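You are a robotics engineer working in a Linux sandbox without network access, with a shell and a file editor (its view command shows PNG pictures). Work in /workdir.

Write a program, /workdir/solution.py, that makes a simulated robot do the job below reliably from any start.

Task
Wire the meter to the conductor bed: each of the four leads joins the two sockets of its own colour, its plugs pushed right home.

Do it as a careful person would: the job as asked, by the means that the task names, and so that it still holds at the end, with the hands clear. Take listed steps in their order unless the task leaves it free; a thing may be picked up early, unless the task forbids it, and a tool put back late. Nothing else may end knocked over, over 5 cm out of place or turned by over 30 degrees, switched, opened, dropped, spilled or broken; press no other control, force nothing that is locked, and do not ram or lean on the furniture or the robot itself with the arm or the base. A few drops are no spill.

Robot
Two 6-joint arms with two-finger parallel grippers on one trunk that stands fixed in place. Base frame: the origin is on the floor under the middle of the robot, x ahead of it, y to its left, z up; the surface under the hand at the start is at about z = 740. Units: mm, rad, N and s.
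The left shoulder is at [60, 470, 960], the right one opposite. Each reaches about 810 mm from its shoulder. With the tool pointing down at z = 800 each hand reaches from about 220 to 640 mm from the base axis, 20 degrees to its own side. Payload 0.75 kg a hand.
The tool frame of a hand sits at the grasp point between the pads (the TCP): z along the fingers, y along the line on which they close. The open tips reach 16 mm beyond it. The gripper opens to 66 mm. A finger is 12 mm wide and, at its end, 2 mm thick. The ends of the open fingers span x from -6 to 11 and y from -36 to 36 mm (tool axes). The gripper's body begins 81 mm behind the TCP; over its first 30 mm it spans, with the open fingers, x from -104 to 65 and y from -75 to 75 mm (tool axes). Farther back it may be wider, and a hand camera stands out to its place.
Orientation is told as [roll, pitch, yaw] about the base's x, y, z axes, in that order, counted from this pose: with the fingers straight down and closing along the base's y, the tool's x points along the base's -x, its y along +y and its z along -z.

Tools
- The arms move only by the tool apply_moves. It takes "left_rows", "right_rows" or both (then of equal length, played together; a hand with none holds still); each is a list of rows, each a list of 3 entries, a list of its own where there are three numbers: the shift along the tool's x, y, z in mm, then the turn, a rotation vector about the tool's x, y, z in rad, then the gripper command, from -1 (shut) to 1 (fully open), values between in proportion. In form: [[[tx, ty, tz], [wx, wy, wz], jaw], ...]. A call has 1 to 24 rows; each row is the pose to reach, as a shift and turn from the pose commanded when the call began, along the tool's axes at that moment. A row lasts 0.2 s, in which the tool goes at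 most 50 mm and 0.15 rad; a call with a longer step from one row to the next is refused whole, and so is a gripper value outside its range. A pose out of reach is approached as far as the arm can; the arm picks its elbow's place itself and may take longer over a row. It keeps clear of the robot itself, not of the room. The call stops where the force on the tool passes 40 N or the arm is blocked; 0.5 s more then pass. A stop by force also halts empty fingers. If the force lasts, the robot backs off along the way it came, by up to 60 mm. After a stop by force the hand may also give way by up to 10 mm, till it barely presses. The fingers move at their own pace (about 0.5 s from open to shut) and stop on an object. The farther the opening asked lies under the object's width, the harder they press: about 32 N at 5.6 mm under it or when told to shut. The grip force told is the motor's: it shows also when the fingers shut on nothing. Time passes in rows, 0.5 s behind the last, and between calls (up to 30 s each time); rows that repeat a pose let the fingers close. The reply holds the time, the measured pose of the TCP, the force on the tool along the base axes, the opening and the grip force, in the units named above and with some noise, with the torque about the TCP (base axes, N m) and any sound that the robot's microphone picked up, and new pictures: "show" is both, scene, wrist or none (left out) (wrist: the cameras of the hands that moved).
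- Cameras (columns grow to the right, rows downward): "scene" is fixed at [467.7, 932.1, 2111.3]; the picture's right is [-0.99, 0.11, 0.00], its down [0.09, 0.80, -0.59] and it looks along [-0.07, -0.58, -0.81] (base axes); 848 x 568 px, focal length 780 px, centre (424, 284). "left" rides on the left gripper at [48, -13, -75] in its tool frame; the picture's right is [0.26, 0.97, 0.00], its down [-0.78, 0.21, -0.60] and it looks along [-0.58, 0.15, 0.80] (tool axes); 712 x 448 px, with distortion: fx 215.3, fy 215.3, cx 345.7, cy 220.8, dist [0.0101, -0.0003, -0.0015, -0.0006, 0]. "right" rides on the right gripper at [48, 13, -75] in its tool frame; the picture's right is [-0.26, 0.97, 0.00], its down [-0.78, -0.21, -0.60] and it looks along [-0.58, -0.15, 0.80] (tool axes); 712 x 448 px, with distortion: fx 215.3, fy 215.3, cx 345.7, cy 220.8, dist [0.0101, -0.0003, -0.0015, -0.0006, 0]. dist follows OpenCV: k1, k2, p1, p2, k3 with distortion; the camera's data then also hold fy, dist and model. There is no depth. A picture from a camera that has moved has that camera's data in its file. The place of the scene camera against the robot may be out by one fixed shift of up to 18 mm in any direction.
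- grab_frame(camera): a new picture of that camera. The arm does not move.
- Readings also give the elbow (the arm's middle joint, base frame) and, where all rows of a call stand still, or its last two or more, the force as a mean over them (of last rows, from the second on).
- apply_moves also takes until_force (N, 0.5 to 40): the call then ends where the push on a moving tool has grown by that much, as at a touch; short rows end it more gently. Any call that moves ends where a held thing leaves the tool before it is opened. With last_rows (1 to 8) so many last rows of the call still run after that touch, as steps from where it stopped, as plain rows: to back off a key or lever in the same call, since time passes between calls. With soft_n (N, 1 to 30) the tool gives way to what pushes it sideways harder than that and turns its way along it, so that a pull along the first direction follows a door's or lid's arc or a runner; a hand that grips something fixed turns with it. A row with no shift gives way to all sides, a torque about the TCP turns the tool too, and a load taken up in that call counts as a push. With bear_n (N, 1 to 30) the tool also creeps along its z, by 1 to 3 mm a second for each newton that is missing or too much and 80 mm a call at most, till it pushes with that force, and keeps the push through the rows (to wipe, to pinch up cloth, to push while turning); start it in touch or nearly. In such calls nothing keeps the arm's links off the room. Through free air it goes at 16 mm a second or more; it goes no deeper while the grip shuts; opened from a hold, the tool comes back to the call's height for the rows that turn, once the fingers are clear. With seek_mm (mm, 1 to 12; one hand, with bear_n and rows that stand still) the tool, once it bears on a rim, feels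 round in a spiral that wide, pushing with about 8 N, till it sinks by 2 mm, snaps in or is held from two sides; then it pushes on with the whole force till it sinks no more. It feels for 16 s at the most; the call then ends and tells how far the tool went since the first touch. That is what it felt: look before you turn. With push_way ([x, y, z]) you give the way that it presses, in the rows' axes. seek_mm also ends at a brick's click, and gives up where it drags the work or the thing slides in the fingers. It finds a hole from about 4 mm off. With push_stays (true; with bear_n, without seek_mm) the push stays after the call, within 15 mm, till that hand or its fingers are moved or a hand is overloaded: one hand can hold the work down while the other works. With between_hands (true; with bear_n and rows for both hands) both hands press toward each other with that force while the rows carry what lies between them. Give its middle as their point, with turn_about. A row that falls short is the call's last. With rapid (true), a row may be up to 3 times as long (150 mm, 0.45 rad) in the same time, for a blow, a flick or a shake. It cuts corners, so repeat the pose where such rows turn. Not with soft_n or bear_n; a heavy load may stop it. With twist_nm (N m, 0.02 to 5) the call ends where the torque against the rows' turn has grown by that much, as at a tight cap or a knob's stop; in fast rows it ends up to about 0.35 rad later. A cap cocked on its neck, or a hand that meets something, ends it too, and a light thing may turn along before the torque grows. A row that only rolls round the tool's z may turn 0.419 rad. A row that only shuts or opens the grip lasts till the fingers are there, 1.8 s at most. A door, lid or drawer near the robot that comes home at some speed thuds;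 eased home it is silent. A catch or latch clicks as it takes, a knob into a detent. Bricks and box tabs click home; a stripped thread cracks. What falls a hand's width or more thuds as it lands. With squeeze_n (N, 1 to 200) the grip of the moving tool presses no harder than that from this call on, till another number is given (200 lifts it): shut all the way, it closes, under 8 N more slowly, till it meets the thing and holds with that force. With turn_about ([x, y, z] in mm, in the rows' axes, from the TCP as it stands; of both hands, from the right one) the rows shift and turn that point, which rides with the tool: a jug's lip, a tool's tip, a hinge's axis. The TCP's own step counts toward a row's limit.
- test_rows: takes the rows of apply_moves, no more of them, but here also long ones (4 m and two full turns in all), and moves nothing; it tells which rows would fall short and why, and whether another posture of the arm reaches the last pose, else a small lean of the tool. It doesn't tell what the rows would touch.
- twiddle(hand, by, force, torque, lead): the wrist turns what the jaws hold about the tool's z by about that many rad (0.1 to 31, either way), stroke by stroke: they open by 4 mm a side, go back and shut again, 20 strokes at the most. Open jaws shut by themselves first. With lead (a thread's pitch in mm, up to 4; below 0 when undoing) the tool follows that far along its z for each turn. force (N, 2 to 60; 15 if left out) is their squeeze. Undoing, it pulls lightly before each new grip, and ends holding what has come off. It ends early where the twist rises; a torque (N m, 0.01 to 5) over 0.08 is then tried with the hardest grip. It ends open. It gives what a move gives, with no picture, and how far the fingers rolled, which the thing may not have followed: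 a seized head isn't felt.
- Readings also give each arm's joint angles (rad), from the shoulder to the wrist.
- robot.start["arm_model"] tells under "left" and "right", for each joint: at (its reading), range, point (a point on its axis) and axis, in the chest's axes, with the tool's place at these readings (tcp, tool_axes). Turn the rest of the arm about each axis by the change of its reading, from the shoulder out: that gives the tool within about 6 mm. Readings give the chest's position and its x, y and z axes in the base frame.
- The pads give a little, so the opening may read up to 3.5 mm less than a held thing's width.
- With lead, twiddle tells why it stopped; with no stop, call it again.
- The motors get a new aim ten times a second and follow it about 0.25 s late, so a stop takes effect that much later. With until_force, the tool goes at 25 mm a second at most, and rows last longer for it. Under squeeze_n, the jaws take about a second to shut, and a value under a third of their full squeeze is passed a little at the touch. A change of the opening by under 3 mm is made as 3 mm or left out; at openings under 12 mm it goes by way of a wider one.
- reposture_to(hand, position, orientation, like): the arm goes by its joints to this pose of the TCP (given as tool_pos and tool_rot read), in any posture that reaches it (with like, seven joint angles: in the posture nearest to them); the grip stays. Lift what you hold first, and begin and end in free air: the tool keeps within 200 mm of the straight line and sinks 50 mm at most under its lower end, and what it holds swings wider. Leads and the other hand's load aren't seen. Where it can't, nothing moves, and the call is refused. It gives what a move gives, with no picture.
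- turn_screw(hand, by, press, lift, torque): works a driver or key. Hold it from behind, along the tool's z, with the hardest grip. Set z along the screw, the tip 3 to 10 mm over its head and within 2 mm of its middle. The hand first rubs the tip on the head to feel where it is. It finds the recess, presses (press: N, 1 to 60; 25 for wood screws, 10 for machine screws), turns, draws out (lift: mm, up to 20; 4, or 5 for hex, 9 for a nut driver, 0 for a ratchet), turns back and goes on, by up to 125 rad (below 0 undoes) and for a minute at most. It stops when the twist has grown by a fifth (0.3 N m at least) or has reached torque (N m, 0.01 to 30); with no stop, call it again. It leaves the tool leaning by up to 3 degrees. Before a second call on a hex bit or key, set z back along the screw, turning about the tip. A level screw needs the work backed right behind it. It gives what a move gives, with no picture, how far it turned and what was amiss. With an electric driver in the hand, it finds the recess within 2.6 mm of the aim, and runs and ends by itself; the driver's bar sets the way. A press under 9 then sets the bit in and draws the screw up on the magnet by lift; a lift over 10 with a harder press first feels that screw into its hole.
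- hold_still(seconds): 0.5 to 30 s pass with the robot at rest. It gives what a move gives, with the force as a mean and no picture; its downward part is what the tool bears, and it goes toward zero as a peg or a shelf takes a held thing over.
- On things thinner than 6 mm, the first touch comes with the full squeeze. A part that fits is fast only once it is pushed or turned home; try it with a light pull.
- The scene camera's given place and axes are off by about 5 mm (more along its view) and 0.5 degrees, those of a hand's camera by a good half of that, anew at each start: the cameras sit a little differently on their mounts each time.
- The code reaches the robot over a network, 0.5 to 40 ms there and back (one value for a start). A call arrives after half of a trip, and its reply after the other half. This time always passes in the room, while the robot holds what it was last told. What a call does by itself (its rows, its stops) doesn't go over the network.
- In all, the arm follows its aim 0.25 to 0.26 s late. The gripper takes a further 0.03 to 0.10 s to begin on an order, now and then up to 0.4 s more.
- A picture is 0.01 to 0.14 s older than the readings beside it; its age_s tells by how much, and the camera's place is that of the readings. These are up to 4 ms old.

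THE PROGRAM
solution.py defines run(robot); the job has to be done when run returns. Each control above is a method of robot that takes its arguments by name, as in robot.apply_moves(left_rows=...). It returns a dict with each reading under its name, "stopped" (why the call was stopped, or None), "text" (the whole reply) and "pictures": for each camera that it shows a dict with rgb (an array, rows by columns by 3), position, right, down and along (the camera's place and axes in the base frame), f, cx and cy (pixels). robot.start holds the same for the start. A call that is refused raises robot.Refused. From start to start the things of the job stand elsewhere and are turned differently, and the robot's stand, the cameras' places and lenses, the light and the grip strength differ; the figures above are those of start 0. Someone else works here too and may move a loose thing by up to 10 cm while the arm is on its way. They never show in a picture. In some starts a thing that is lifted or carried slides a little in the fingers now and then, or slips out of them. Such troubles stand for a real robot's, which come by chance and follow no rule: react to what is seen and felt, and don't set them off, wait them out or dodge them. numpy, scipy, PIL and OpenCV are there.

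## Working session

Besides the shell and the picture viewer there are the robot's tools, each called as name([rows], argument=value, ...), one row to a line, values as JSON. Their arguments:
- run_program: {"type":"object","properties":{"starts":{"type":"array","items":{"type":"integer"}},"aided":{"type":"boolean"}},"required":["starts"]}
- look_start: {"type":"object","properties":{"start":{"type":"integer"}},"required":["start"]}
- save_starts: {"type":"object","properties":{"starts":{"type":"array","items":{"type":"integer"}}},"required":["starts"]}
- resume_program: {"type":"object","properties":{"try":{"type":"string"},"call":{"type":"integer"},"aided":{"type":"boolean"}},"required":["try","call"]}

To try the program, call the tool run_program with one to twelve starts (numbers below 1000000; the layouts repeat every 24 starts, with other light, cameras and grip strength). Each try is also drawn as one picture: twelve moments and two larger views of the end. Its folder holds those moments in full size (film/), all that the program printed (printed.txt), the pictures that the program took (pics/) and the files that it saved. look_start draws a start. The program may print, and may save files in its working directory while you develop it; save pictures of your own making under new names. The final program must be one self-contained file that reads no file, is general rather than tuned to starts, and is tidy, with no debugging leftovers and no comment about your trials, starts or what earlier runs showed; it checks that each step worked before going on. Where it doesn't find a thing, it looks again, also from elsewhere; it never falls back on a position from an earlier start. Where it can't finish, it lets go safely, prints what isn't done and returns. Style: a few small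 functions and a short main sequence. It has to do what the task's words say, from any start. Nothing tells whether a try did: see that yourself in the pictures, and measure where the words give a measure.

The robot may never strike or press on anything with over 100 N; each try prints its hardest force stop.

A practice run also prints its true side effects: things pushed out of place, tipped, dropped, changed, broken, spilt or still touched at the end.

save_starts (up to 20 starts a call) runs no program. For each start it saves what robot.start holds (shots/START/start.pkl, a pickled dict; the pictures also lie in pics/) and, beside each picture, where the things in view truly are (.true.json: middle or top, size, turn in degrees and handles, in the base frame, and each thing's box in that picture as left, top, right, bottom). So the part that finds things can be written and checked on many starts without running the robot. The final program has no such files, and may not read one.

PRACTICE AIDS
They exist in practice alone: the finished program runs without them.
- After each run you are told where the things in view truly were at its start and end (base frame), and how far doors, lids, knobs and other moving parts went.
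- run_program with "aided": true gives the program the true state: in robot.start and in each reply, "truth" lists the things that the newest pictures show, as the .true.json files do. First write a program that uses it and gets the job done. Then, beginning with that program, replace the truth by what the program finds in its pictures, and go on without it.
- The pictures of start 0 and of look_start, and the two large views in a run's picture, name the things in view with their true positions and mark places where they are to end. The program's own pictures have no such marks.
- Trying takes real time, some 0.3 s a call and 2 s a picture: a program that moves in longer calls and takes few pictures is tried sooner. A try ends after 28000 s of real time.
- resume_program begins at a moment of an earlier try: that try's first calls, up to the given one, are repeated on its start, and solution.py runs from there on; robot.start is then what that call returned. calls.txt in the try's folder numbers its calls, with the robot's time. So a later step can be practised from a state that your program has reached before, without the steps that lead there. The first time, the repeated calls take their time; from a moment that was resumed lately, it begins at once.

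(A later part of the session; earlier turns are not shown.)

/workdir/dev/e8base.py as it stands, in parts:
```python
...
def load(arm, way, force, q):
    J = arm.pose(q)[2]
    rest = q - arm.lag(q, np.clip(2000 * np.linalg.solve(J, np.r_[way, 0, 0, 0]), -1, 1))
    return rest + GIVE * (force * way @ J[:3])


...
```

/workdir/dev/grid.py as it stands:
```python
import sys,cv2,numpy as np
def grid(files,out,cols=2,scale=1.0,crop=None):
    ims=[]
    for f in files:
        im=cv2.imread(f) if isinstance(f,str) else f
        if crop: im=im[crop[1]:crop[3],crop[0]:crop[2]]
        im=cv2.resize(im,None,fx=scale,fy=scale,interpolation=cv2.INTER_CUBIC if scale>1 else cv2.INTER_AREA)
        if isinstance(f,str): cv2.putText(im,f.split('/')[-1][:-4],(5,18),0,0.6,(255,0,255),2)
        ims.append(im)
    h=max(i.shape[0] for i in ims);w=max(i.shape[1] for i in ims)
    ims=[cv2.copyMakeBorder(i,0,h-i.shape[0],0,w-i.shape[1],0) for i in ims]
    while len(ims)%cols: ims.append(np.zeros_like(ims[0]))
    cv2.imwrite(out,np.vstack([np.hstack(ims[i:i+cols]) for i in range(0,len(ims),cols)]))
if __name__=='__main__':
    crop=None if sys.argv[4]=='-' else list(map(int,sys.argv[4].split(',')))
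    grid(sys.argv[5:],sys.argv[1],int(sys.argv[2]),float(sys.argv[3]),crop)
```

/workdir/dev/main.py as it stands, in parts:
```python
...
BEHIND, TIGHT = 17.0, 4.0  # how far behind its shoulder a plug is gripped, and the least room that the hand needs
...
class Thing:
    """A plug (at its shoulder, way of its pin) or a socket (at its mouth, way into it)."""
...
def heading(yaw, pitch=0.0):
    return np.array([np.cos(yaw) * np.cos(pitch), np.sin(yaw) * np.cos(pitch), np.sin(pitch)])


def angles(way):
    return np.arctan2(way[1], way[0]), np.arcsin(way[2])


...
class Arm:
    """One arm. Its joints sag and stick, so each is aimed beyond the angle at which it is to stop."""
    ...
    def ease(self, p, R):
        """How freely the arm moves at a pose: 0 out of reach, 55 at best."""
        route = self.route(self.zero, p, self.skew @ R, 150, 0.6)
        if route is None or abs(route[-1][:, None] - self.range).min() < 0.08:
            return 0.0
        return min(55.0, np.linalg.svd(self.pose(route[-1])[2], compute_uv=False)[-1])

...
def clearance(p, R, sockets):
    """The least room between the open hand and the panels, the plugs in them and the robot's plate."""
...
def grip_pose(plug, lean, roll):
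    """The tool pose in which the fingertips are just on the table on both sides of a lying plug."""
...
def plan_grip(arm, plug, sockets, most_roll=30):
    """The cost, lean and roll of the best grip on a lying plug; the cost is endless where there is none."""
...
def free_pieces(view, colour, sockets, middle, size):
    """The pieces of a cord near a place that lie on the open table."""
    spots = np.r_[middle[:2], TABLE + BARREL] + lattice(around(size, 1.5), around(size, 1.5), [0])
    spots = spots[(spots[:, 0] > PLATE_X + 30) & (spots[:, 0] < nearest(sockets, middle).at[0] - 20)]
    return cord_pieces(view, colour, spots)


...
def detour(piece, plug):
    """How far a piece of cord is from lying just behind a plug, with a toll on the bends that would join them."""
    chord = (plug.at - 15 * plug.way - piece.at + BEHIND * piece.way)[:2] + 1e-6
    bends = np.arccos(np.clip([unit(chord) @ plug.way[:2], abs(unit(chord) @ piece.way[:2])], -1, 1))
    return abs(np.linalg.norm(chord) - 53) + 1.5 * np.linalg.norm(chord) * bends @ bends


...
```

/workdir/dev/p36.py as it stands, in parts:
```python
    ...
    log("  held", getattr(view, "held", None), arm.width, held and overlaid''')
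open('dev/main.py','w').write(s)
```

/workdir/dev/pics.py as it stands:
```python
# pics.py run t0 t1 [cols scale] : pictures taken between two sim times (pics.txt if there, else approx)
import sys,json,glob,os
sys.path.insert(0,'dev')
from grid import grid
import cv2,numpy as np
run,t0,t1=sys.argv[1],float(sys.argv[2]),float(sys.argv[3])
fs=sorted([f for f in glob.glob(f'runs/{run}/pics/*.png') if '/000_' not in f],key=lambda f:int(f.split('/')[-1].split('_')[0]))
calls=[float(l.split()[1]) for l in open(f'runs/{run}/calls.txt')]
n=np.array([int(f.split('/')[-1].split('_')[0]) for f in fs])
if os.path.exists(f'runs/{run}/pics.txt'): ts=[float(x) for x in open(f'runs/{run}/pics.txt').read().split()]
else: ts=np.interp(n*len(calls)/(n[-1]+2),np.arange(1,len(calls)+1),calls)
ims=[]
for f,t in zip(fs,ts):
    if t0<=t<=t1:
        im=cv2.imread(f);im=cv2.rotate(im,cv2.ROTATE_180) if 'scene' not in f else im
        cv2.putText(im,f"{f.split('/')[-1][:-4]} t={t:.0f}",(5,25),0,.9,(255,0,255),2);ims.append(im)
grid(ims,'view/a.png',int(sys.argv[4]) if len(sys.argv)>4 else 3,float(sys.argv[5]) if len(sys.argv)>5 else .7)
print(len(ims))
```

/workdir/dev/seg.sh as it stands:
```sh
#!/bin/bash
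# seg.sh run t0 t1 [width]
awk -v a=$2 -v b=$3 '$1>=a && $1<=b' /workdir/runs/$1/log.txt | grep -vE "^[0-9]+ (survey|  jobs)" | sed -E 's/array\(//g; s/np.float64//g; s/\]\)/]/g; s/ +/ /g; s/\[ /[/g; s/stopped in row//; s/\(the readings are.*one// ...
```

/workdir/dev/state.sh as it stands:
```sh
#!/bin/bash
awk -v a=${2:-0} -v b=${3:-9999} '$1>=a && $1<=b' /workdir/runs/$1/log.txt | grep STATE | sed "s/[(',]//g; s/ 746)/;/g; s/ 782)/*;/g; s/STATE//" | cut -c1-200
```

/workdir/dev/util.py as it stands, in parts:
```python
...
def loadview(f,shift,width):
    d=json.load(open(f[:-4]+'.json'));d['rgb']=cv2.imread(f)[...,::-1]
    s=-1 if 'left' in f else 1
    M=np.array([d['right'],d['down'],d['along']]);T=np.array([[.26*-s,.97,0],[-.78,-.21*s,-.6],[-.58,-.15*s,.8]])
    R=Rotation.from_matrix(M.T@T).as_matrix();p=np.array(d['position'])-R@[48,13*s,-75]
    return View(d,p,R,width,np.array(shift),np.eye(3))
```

View /workdir/view/a.png

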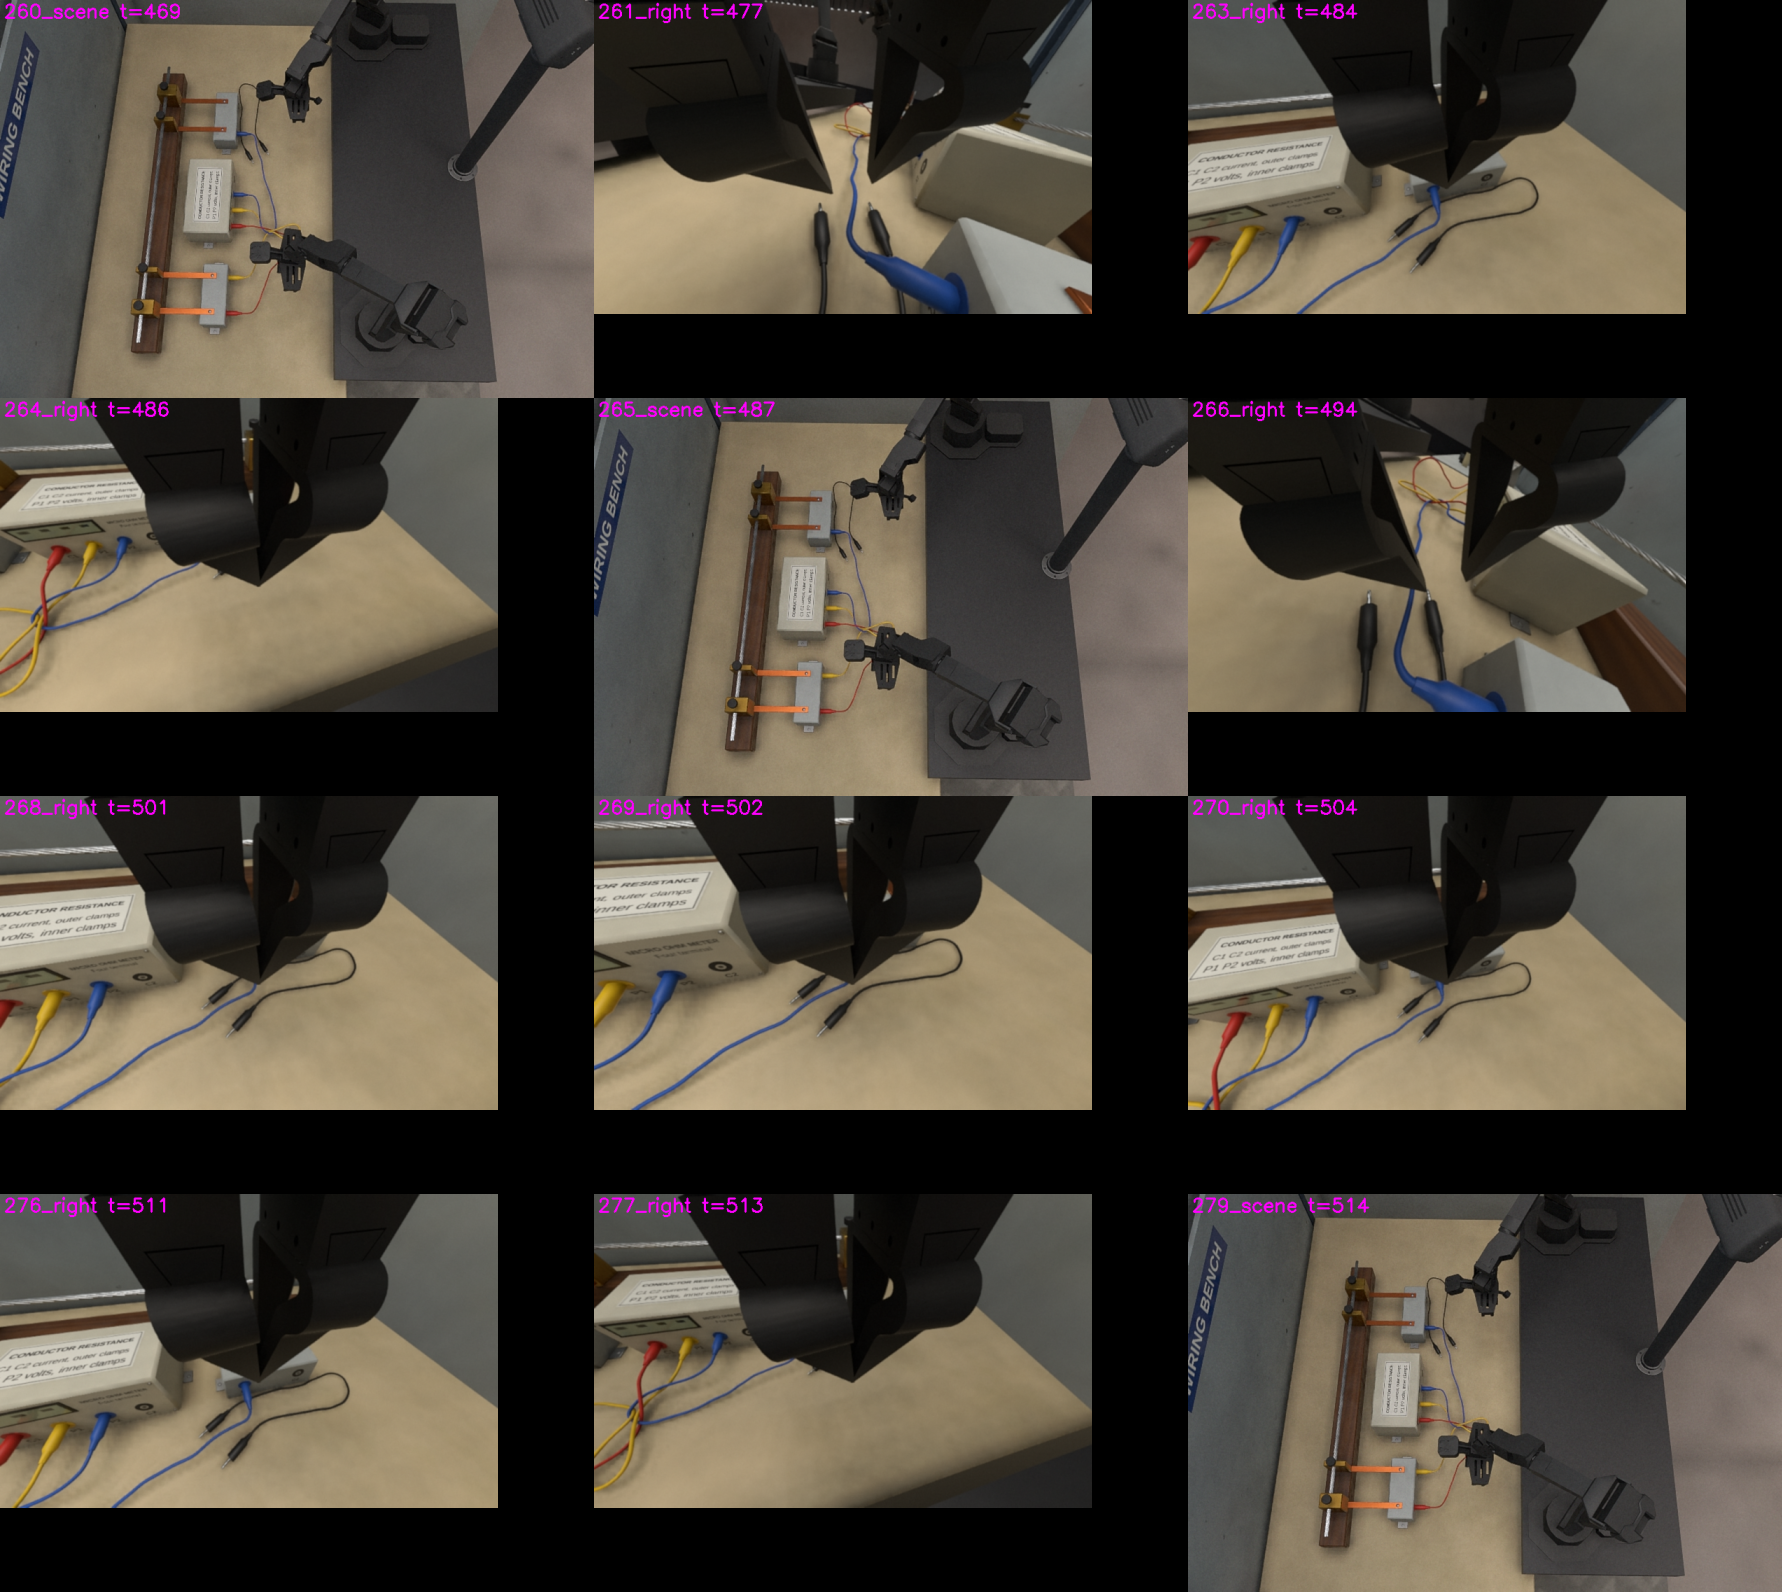

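```bash
cd /workdir; dev/seg.sh 051_start139 563 700 220; dev/seg.sh 051_start139 1070 1130 220; dev/state.sh 051_start139 480 1400 | cut -c1-170; grep -E "jobs" runs/051_start163/log.txt | sed -n 1,9p | sed 's/array//g' | cut -c1-330; cat dev/t45.py | head -40; cat dev/util.py | head -60
```

```text
563 STATE [('blu', 280, 210, 746), ('blu', 361, 202, 746), ('red', 467, 430, 782), ('red', 467, 175, 782), ('bla', 467, -230, 782), ('bla', 467, 25, 782), ('yel', 467, 330, 782), ('yel', 467, 125, 782)]
563 JOB left blue [277.22 197.59 746.2 ] -> [471.57 72.25 786.78]
569 again 60 [([283.63, 204.45, 743.54], -89, [0.81, 1. , 0.48, 1.19])] ([280.0, 210.0, 746.0], 90, 0.0)
569 grip 7.55 [22. 0.] room 27 0.47
571 again 24 [([283.3 , 206.85, 746.07], -88, [0.79, 1. , 0.5 , 1.13])] ([280.0, 210.0, 746.0], 90, 0.0)
573 down 2.5 [1.68 -1.77 -0.41] [1.4, -0.8, 9.2]
574 shut [0.88 -1.47 -0.71] 11.8 22.1
577 held [19.43 0.39 -2.14 -0.01 0.03 0.85 0.8 ] 11.6 0.0
586 sight 45 0 ring [468.88 73.5 783.49] [-0. 0. -0.02] [1. 0.76 -0.13] tip-ring [-44.03 -5.18 6.33] [0. 0.01 0.02] ([462.0, 82.0, 746.0], 90, -178.0)
586 held [18.66 -0.07 -1.01 -0.03 -0. 0.84 0.71] 11.6
588 sight 20 0 ring [469.47 73.47 785.62] [0. 0. 0.] [0.9 0.68 -0.1 ] tip-ring [-23.03 -0.9 -0.28] [-0. 0.03 0.03] ([462.0, 82.0, 746.0], 90, -174.0)
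595 enter [0. -0.5] [0.17 0.04 -0.12] [3.66 1.31 0.08] [7.7 0.95 0.13] [12.61 1.22 0.77] [-16.4, 2.9, 0.0] ([460.0, 75.0, 783.0], 87, 5.0)
599 press 22 1 0.7 [445.7 74.7 796.1] [-18.4, -0.2, 1.6] None ([462.0, 75.0, 783.0], 88, -12.0)
603 press 25 1 -0.3 [451. 74.8 796. ] [-21.2, 3.1, -1.9] snap ([467.0, 75.0, 783.0], 88, -9.0)
607 home True ([467.0, 75.0, 782.0], 89, -34.0)
610 inspect left blue [469.47 73.46 785.61] seated [461.46 72.42 789.82 0.03 -0.01 3.24 0.63 0.76] ring None ([467.0, 75.0, 782.0], 89, -38.0)
611 inspect left blue [469.47 73.46 785.61] seated [463.64 73.2 789.92 0.02 -0. 3.68 0.67 0.76] ring None ([467.0, 75.0, 782.0], 89, -38.0)
613 inspect left blue [469.47 73.46 785.61] seated [458.36 71.37 790.6 0.03 -0.01 3.09 0.63 0.76] ring None ([467.0, 75.0, 782.0], 89, -38.0)
620 STATE [('blu', 467, 75, 782), ('blu', 462, 82, 746), ('red', 467, 430, 782), ('red', 467, 175, 782), ('bla', 467, -230, 782), ('bla', 467, 25, 782), ('yel', 466, 329, 782), ('yel', 467, 125, 782)]
645 hidden blue [456.4 148.28 746.2 ] [0.26 -0.97 -0. ] 108
645 JOB left blue [474.52 80.66 746.2 ] -> None
645 HEMMED
654 inspect left blue [469.47 73.46 785.61] seated [462.1 72.62 789.14 0.03 -0.01 3.49 0.61 0.78] ring None ([467.0, 75.0, 782.0], 89, -38.0)
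655 inspect left blue [469.47 73.46 785.61] seated [463.91 72.91 789.13 0.02 -0.01 4.06 0.63 0.74] ring None ([467.0, 75.0, 782.0], 89, -38.0)
657 inspect left blue [469.47 73.46 785.61] seated [460.2 71.68 788.59 0.03 -0.01 5.14 0.49 0.81] ring None ([467.0, 75.0, 782.0], 89, -38.0)
657 SETBACK the plug does not show in its socket
668 STATE [('blu', 467, 75, 782), ('blu', 462, 82, 746), ('red', 467, 430, 782), ('red', 467, 175, 782), ('bla', 467, -230, 782), ('bla', 467, 25, 782), ('yel', 466, 329, 782), ('yel', 467, 125, 782)]
694 hidden blue [456.4 150.48 746.2 ] [0.26 -0.97 -0. ] 110
694 JOB left blue [474.52 82.86 746.2 ] -> None
694 HEMMED
1076 hidden blue [456.1 135.68 746.2 ] [0.26 -0.97 -0. ] 118
1076 JOB left blue [474.22 68.06 746.2 ] -> None
1076 HEMMED
1085 inspect left blue [469.47 73.46 785.61] seated [460.77 71.77 786.89 -0.02 -0. 8.89 0.61 0.8 ] ring None ([467.0, 75.0, 782.0], 90, -82.0)
1086 inspect left blue [469.47 73.46 785.61] seated [471.79 71.5 786.15 -0.03 -0.01 0.1 0.9 0.77 0.44] ring None ([467.0, 75.0, 782.0], 90, -82.0)
1095 pull 14 1 0.0 [-7.2 -1. -0.1] 13.6 [8.8, -0.2, -1.5]
1099 pull 16 1 -0.1 [-13.2 -0.5 -0.3] 11.6 [10.9, 1.0, -2.4]
1103 pull 18 1 -0.3 [-55.9 -27. -4.7] 11.6 [3.5, -6.2, -2.3]
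1108 lifted [334.8 81.8 932.9] 11.6 [5.1, -1.4, -10.9] [[366, 84, 928], [467, 77, 747]]
1110 STOP  5 (left hand): the force on the tool passed its limit at 40 N  [345.1 111.1 949.6]
1110 SETBACK the move was stopped
1126 STATE [('blu', 366, 60, 747), ('blu', 467, 75, 746), ('red', 467, 430, 782), ('red', 467, 175, 782), ('bla', 467, -230, 782), ('bla', 467, 25, 782), ('yel', 467, 330, 782), ('yel', 466, 125, 782)]
1126 JOB right blue [377.25 53.54 746.2 ] -> [468.04 -121.14 784.55]
488  [blu 281 211; blu 361 202; red 467 430*; red 467 175*; bla 467 -230*; bla 467 25*; yel 467 330*; yel 340 55;]
563  [blu 280 210; blu 361 202; red 467 430*; red 467 175*; bla 467 -230*; bla 467 25*; yel 467 330*; yel 467 125*;]
620  [blu 467 75*; blu 462 82; red 467 430*; red 467 175*; bla 467 -230*; bla 467 25*; yel 466 329*; yel 467 125*;]
668  [blu 467 75*; blu 462 82; red 467 430*; red 467 175*; bla 467 -230*; bla 467 25*; yel 466 329*; yel 467 125*;]
717  [blu 467 75*; blu 462 82; red 467 430*; red 467 175*; bla 467 -230*; bla 467 25*; yel 466 329*; yel 467 125*;]
765  [blu 467 75*; blu 462 82; red 467 430*; red 467 175*; bla 467 -230*; bla 467 25*; yel 466 329*; yel 467 125*;]
814  [blu 467 75*; blu 462 82; red 467 430*; red 467 175*; bla 467 -230*; bla 467 25*; yel 466 329*; yel 467 125*;]
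1126  [blu 366 60 747) blu 467 75; red 467 430*; red 467 175*; bla 467 -230*; bla 467 25*; yel 467 330*; yel 466 125*;]
1156  [blu 299 4 747) blu 467 75; red 467 430*; red 467 175*; bla 467 -230*; bla 467 25*; yel 467 330*; yel 466 125*;]
1204  [blu 467 -130*; blu 467 81; red 467 430*; red 467 175*; bla 467 -230*; bla 467 25*; yel 467 330*; yel 466 125*;]
1288  [blu 467 -130*; blu 292 -205 747) red 467 430*; red 467 175*; bla 467 -230*; bla 467 25*; yel 467 330*; yel 466 125*;]
1317  [blu 467 -130*; blu 266 -82; red 467 430*; red 467 175*; bla 467 -230*; bla 467 25*; yel 467 330*; yel 466 125*;]
1366  [blu 467 -130*; blu 467 75*; red 467 430*; red 467 175*; bla 467 25*; yel 467 330*; yel 466 125*;]
54   jobs [(96, 'l', 'yellow', ([235.,  39.]), 328), (101, 'l', 'red', ([268., 124.]), 429), (105, 'l', 'red', ([266., 157.]), 429), (109, 'l', 'yellow', ([240.,  14.]), 328), (142, 'r', 'black', ([429., -45.]), -222), (157, 'l', 'blue', ([290., 202.]), 72), (178, 'l', 'yellow', ([281.,  72.]), 328), (201, 'l', 'yellow', ([285.,
120   jobs [(105, 'l', 'red', ([266., 157.]), 429), (110, 'l', 'red', ([268., 124.]), 429), (118, 'l', 'yellow', ([416.,  78.]), 122), (134, 'r', 'black', ([429., -45.]), 22), (135, 'r', 'black', ([434., -79.]), 22), (157, 'l', 'blue', ([288., 202.]), 72), (200, 'r', 'black', ([382., -75.]), 22), (202, 'l', 'red', ([322., 160.])
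180   jobs [(122, 'r', 'black', ([433., -73.]), 22), (126, 'r', 'black', ([429., -45.]), 22), (136, 'l', 'yellow', ([368.,  73.]), 122), (142, 'l', 'red', ([322., 135.]), 173), (176, 'l', 'blue', ([295., 209.]), 72), (191, 'r', 'black', ([382., -75.]), 22), (196, 'r', 'black', ([ 396., -114.]), -222), (216, 'l', 'blue', ([363., 
222   jobs [(136, 'l', 'yellow', ([368.,  73.]), 122), (139, 'l', 'yellow', ([368., 103.]), 122), (176, 'l', 'red', ([321., 173.]), 173), (176, 'l', 'blue', ([295., 209.]), 72), (177, 'l', 'red', ([322., 135.]), 173), (178, 'r', 'black', ([383., -75.]), 22), (216, 'l', 'blue', ([363., 188.]), 72), (232, 'l', 'blue', ([366., 231.
272   jobs [(156, 'l', 'blue', ([361., 188.]), 72), (159, 'l', 'blue', ([292., 209.]), 72), (166, 'l', 'red', ([319., 135.]), 173), (167, 'l', 'blue', ([366., 231.]), 72), (175, 'l', 'red', ([321., 173.]), 173), (198, 'r', 'black', ([383., -75.]), 22), (209, 'r', 'black', ([ 394., -112.]), -222), (253, 'r', 'black', ([430., -44.
328   jobs [(98, 'l', 'red', ([326., 135.]), 173), (106, 'l', 'red', ([321., 173.]), 173), (207, 'r', 'black', ([383., -75.]), 22), (210, 'r', 'black', ([ 401., -115.]), -222), (241, 'l', 'blue', ([278., 216.]), None), (262, 'r', 'black', ([430., -44.]), 22), (675, 'r', 'black', ([442., -79.]), 22)]
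383   jobs [(173, 'l', 'blue', ([218., 224.]), None), (203, 'r', 'black', ([ 400., -114.]), -222), (206, 'r', 'black', ([383., -75.]), 22), (223, 'r', 'black', ([ 392., -105.]), -222), (261, 'r', 'black', ([430., -44.]), 22), (677, 'r', 'black', ([442., -79.]), 22)]
418   jobs [(138, 'r', 'blue', ([323.,   7.]), -121), (203, 'r', 'black', ([ 401., -114.]), -222), (208, 'r', 'black', ([383., -75.]), -222), (266, 'r', 'black', ([430., -44.]), -222), (676, 'r', 'black', ([442., -79.]), -222)]
469   jobs [(629, 'r', 'black', ([391., -76.]), 22), (632, 'r', 'black', ([ 401., -114.]), -222), (670, 'r', 'black', ([439., -44.]), 22), (676, 'r', 'black', ([442., -79.]), 22)]
import pickle,numpy as np,cv2,sys
sys.path.insert(0,'dev')
from grid import grid
D=pickle.load(open('dev/joints.pkl','rb'))
def metric(d):
    return eval(sys.argv[1],dict(S=d[3],own=d[3][d[2]],c=d[2],np=np))
M=np.array([metric(d) for d in D]);T=np.array([d[6] for d in D]);C=np.array([d[2] for d in D]);G=np.array([d[5][5] for d in D])
P=np.array([d[0][:3]+d[0][9:] in ('04273','04683') for d in D])&(T>1)&(C=='black')
print('pinched',np.sort(M[P]).round(2))
for c in np.unique(C):
    k=(T==0)&(C==c);print(c,np.percentile(M[k],[50,75,90,95,99,100]).round(2))
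ims=[]
for i in [i for i in np.argsort(-M) if not P[i]][:32]:
    d=D[i]
    im=cv2.resize(cv2.rotate(d[4][...,::-1].copy(),cv2.ROTATE_180),(200,200),interpolation=cv2.INTER_CUBIC)
    cv2.putText(im,f"{d[0][:3]}_{d[0][9:]} {d[1]:.0f}",(3,16),0,.55,(255,0,255),2);cv2.putText(im,f"{M[i]:.2f} g{d[5][5]:.1f} T{d[6]:.0f}",(3,192),0,.55,(255,0,255),2);ims.append(im)
grid(ims,'view/a.png',8,.8)
import sys;sys.path.insert(0,'dev')
from grid import grid
np.set_printoptions(precision=2,suppress=True,linewidth=200)
def mkview(r,side,shift=np.zeros(3)):
    R=Rotation.from_euler('xyz',r[side+'_tool_rot']).as_matrix()@DOWN
    return View(r['pictures'][side],np.array(r[side+'_tool_pos']),R,r[side+"_width"],shift,np.eye(3))
def calib(r,side):
    v=mkview(r,side);x,q=fit(v,v.tint['black'],lambda x:finger_outline(v,x),np.zeros(3),[10,10,10],(20,12,6,3,2),masked=False);return x,q
def draw(v,lasts,crop=None,scale=1,mask=True):
    im=v.rgb[...,::-1].astype(np.uint8).copy()
    if mask:
        for c in cv2.findContours(v.free.astype(np.uint8),cv2.RETR_LIST,cv2.CHAIN_APPROX_NONE)[0]: cv2.polylines(im,[c],True,(255,255,0),1)
    x0,y0,x1,y1=crop or (0,0,712,448);im=cv2.resize(im[y0:y1,x0:x1],None,fx=scale,fy=scale,interpolation=cv2.INTER_CUBIC)
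    for uv,found,used,miss in lasts:
        for u,ok in zip(uv,used): cv2.circle(im,tuple((((u-[x0,y0]+.5)*scale-.5)*4).round().astype(int).tolist()),4 if scale<2 else 6,(0,255,0) if ok else (255,0,255),-1,cv2.LINE_AA,2)
    return im
import json
def loadview(f,shift,width):
    d=json.load(open(f[:-4]+'.json'));d['rgb']=cv2.imread(f)[...,::-1]
    s=-1 if 'left' in f else 1
    M=np.array([d['right'],d['down'],d['along']]);T=np.array([[.26*-s,.97,0],[-.78,-.21*s,-.6],[-.58,-.15*s,.8]])
    R=Rotation.from_matrix(M.T@T).as_matrix();p=np.array(d['position'])-R@[48,13*s,-75]
    return View(d,p,R,width,np.array(shift),np.eye(3))
```

```bash
cd /workdir; python3 dev/pics.py 051_start139 612 660 3 0.7
```

```text
17
```

View /workdir/view/a.png

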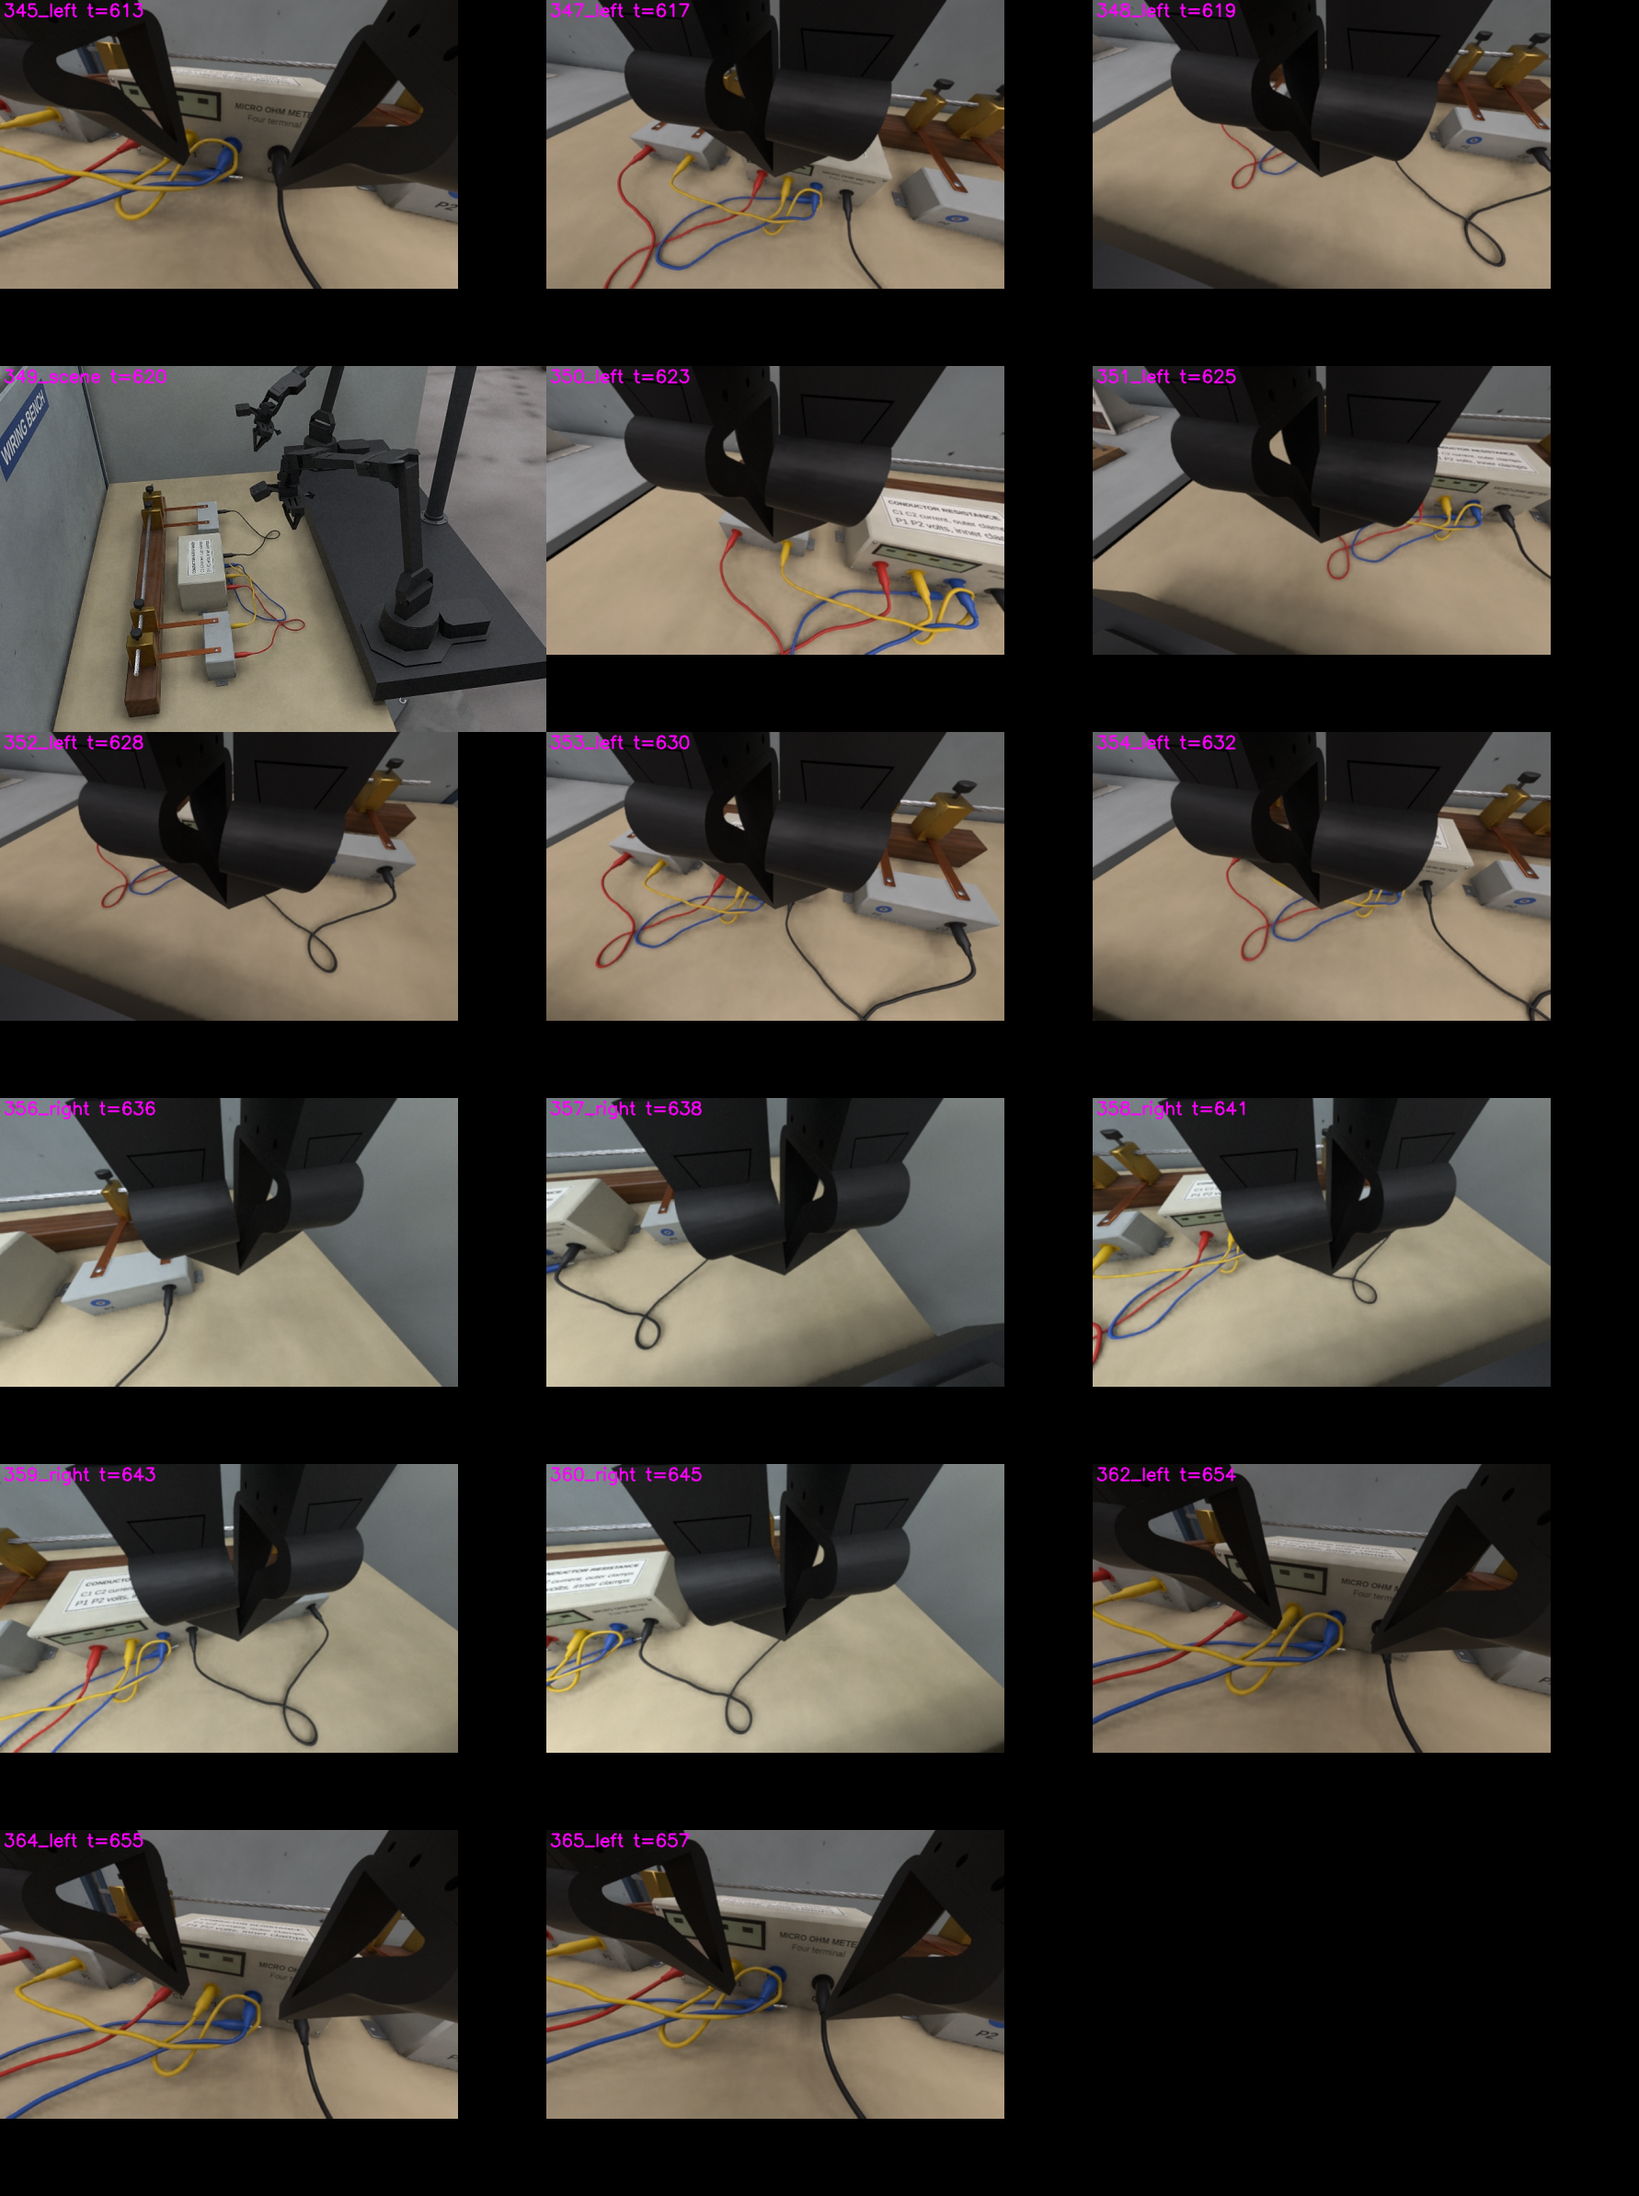

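```bash
cd /workdir; ls shots | tr '\n' ' '; head -8 runs/051_start163/log.txt | cut -c1-200; grep "sockets" runs/051_start163/log.txt | sed 's/array//g'; cat > dev/t46.py <<'EOF'
import pickle,os
exec(open('dev/main.py').read()); exec(open('dev/util.py').read())
def log(*a): pass
class Rb: start=pickle.load(open('shots/19/start.pkl','rb'))
arm=Arm(Rb,'right')
S=[('black',468,-222,None),('blue',468,-121,1.),('black',471,22,None),('blue',471,72,1.),('yellow',471,122,1.),('red',471,173,1.)]
sockets=[Thing(c,np.array([x,y,785.]),heading(0),gap=g) for c,x,y,g in S]
L=open('runs/051_start163/log.txt').read().splitlines()
off=[np.array(l[l.index('[')+1:l.index(']')].split(),float) for l in L[:2]][1]
for plug in (Thing('black',np.array([430,-50,746.]),heading(2.08)),Thing('black',np.array([388,-85,746.]),heading(2.1))):
  for n in ('268','269','270'):
    view=loadview(f'runs/051_start163/pics/{n}_right.png',off,0)
    pieces=free_pieces(view,'black',sockets,view.p,190)
    costs=[detour(p,plug)+200*p.crowded for p in pieces]
    for mr in (0,10,20):
        opts=[]
        for k in np.argsort(costs)[:40]:
            cost,lean,roll=plan_grip(arm,pieces[k],sockets,mr)
            cl=clearance(*grip_pose(pieces[k],lean,roll),sockets)
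            if cost<np.inf and cl>TIGHT: opts.append((round(costs[k]+cost),(pieces[k].at-BEHIND*pieces[k].way)[:2].round(),round(np.degrees(angles(pieces[k].way)[0])),np.degrees([lean,roll]),round(cl)))
        print(n,mr,len(opts),sorted(opts,key=lambda o:o[0])[:2])
for p in pieces: print((p.at-BEHIND*p.way)[:2].round(),round(np.degrees(angles(p.way)[0])),[round(clearance(*grip_pose(p,l,0),sockets)) for l in np.radians([22,8,-8])],[round(arm.ease(*grip_pose(p,l,0))) for l in np.radians([22,8,-8])])
EOF
python3 dev/t46.py | sed 's/array//g'
```

```text
0 1 10 11 12 13 14 15 16 17 18 19 2 20 21 22 23 3 4 5 6 7 8 9 0 left [ 3.64 -3.47 -1.09]
0 right [-1.36  0.14  1.07]
8 rings left [('blue', array([468.,  76., 785.])), ('black', array([467.,  28., 788.])), ('red', array([461., 423., 774.])), ('red', array([467., 174., 780.])), ('yellow', array([470., 124., 781.])), 
13 inspect left red [460.64 422.59 773.71] seated None ring (array([467.93, 430.42, 781.23]), array([ 1.  ,  0.02, -0.03]), array([1.  , 1.  , 0.06])) 
15 inspect left yellow [464.34 326.7  775.37] seated None ring (array([471.2 , 328.42, 784.13]), array([ 1., -0., -0.]), array([1.  , 1.  , 0.08])) 
18 inspect left red [467.35 173.75 780.33] seated None ring (array([470.97, 173.28, 785.92]), array([ 1.  ,  0.01, -0.  ]), array([1.  , 1.  , 0.03])) 
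19 inspect left yellow [469.5  124.16 781.04] seated None ring (array([471.82, 122.31, 785.22]), array([ 1.,  0., -0.]), array([1.  , 1.  , 0.08])) 
20 inspect left blue [468.16  75.54 784.59] seated None ring (array([471.07,  72.11, 786.65]), array([1., 0., 0.]), array([ 1.  ,  0.99, -0.02])) 
35 sockets [('red', ([469., 429., 783.])), ('yellow', ([471., 328., 784.])), ('red', ([471., 173., 786.])), ('yellow', ([472., 122., 785.])), ('blue', ([471.,  72., 786.])), ('black', ([471.,  22., 787.])), ('black', ([ 466., -222.,  785.])), ('blue', ([ 466., -121.,  784.]))] [ 1.   -0.01  0.  ]
268 0 0 []
268 10 8 [(267, ([ 412., -222.]), 82, ([ 22., -10.]), 4), (283, ([ 410., -234.]), 82, ([ 22., -10.]), 6)]
268 20 20 [(183, ([ 419., -156.]), 90, ([  8., -20.]), 9), (192, ([ 419., -166.]), 82, ([  8., -20.]), 8)]
269 0 0 []
269 10 6 [(259, ([ 412., -216.]), 82, ([ 22., -10.]), 4), (274, ([ 410., -228.]), 82, ([ 22., -10.]), 6)]
269 20 16 [(195, ([ 418., -159.]), 90, ([  8., -20.]), 7), (200, ([ 418., -171.]), 82, ([  8., -20.]), 9)]
270 0 0 []
270 10 5 [(284, ([ 412., -234.]), 82, ([ 22., -10.]), 4), (297, ([ 411., -244.]), 82, ([ 22., -10.]), 6)]
270 20 16 [(177, ([ 421., -156.]), 90, ([  8., -20.]), 9), (196, ([ 420., -174.]), 82, ([  8., -20.]), 10)]
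268 0 0 []
268 10 8 [(101, ([ 403., -106.]), -60, ([22., 10.]), 6), (167, ([ 412., -222.]), 82, ([ 22., -10.]), 4)]
268 20 20 [(93, ([ 419., -156.]), 90, ([  8., -20.]), 9), (101, ([ 403., -106.]), -60, ([22., 10.]), 6)]
269 0 0 []
269 10 6 [(158, ([ 412., -216.]), 82, ([ 22., -10.]), 4), (171, ([ 410., -228.]), 82, ([ 22., -10.]), 6)]
269 20 16 [(98, ([ 418., -159.]), 90, ([  8., -20.]), 7), (112, ([ 416., -183.]), 82, ([  8., -20.]), 15)]
270 0 0 []
270 10 5 [(184, ([ 412., -234.]), 82, ([ 22., -10.]), 4), (195, ([ 411., -244.]), 82, ([ 22., -10.]), 6)]
270 20 16 [(93, ([ 421., -156.]), 90, ([  8., -20.]), 9), (114, ([ 418., -184.]), 82, ([  8., -20.]), 16)]
[ 415. -210.] 82 [-13, -13, -14] [49, 55, 55]
[ 415. -210.] -98 [-25, -13, -14] [55, 55, 55]
[ 414. -220.] 82 [-11, -13, -14] [49, 55, 55]
[ 414. -220.] -98 [-25, -13, -13] [55, 55, 55]
[ 412. -234.] 82 [-10, -13, -14] [48, 55, 55]
[ 412. -234.] -98 [-25, -13, -12] [55, 55, 55]
[ 417. -198.] 82 [-14, -13, -14] [50, 55, 55]
[ 417. -198.] -98 [-25, -13, -14] [55, 55, 55]
[ 418. -184.] 82 [-16, -13, -14] [51, 55, 55]
[ 418. -184.] -98 [-25, -13, -14] [55, 55, 55]
[ 411. -117.] 120 [-25, -13, -4] [55, 55, 55]
[ 411. -117.] -60 [1, -7, -23] [55, 55, 55]
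[ 411. -244.] 82 [-8, -11, -14] [48, 55, 55]
[ 411. -244.] -98 [-25, -13, -10] [55, 55, 55]
[ 420. -174.] 82 [-17, -13, -14] [51, 55, 55]
[ 420. -174.] -98 [-25, -13, -14] [55, 55, 55]
[ 415. -126.] 112 [-25, -13, -7] [55, 55, 55]
[ 415. -126.] -68 [-7, -5, -21] [55, 55, 55]
[ 409. -274.] 97 [-24, -13, -9] [55, 55, 55]
[ 409. -274.] -83 [-7, -10, -14] [55, 55, 55]
[ 409. -264.] 90 [-16, -13, -14] [55, 55, 55]
[ 409. -264.] -90 [-16, -13, -14] [55, 55, 55]
[ 420. -141.] 97 [-25, -13, -14] [55, 55, 55]
[ 420. -141.] -83 [-17, -13, -14] [55, 55, 55]
[ 421. -156.] 90 [-25, -13, -14] [55, 55, 55]
[ 421. -156.] -90 [-25, -13, -14] [55, 55, 55]
[ 417. -298.] 120 [-25, -13, -4] [55, 55, 55]
[ 417. -298.] -60 [1, -3, -23] [55, 55, 55]
[ 406. -108.] 120 [-25, -13, -4] [55, 55, 55]
[ 406. -108.] -60 [1, -3, -23] [55, 55, 55]
[ 412. -288.] 105 [-25, -13, -4] [55, 55, 55]
[ 412. -288.] -75 [1, -5, -14] [55, 55, 55]
```

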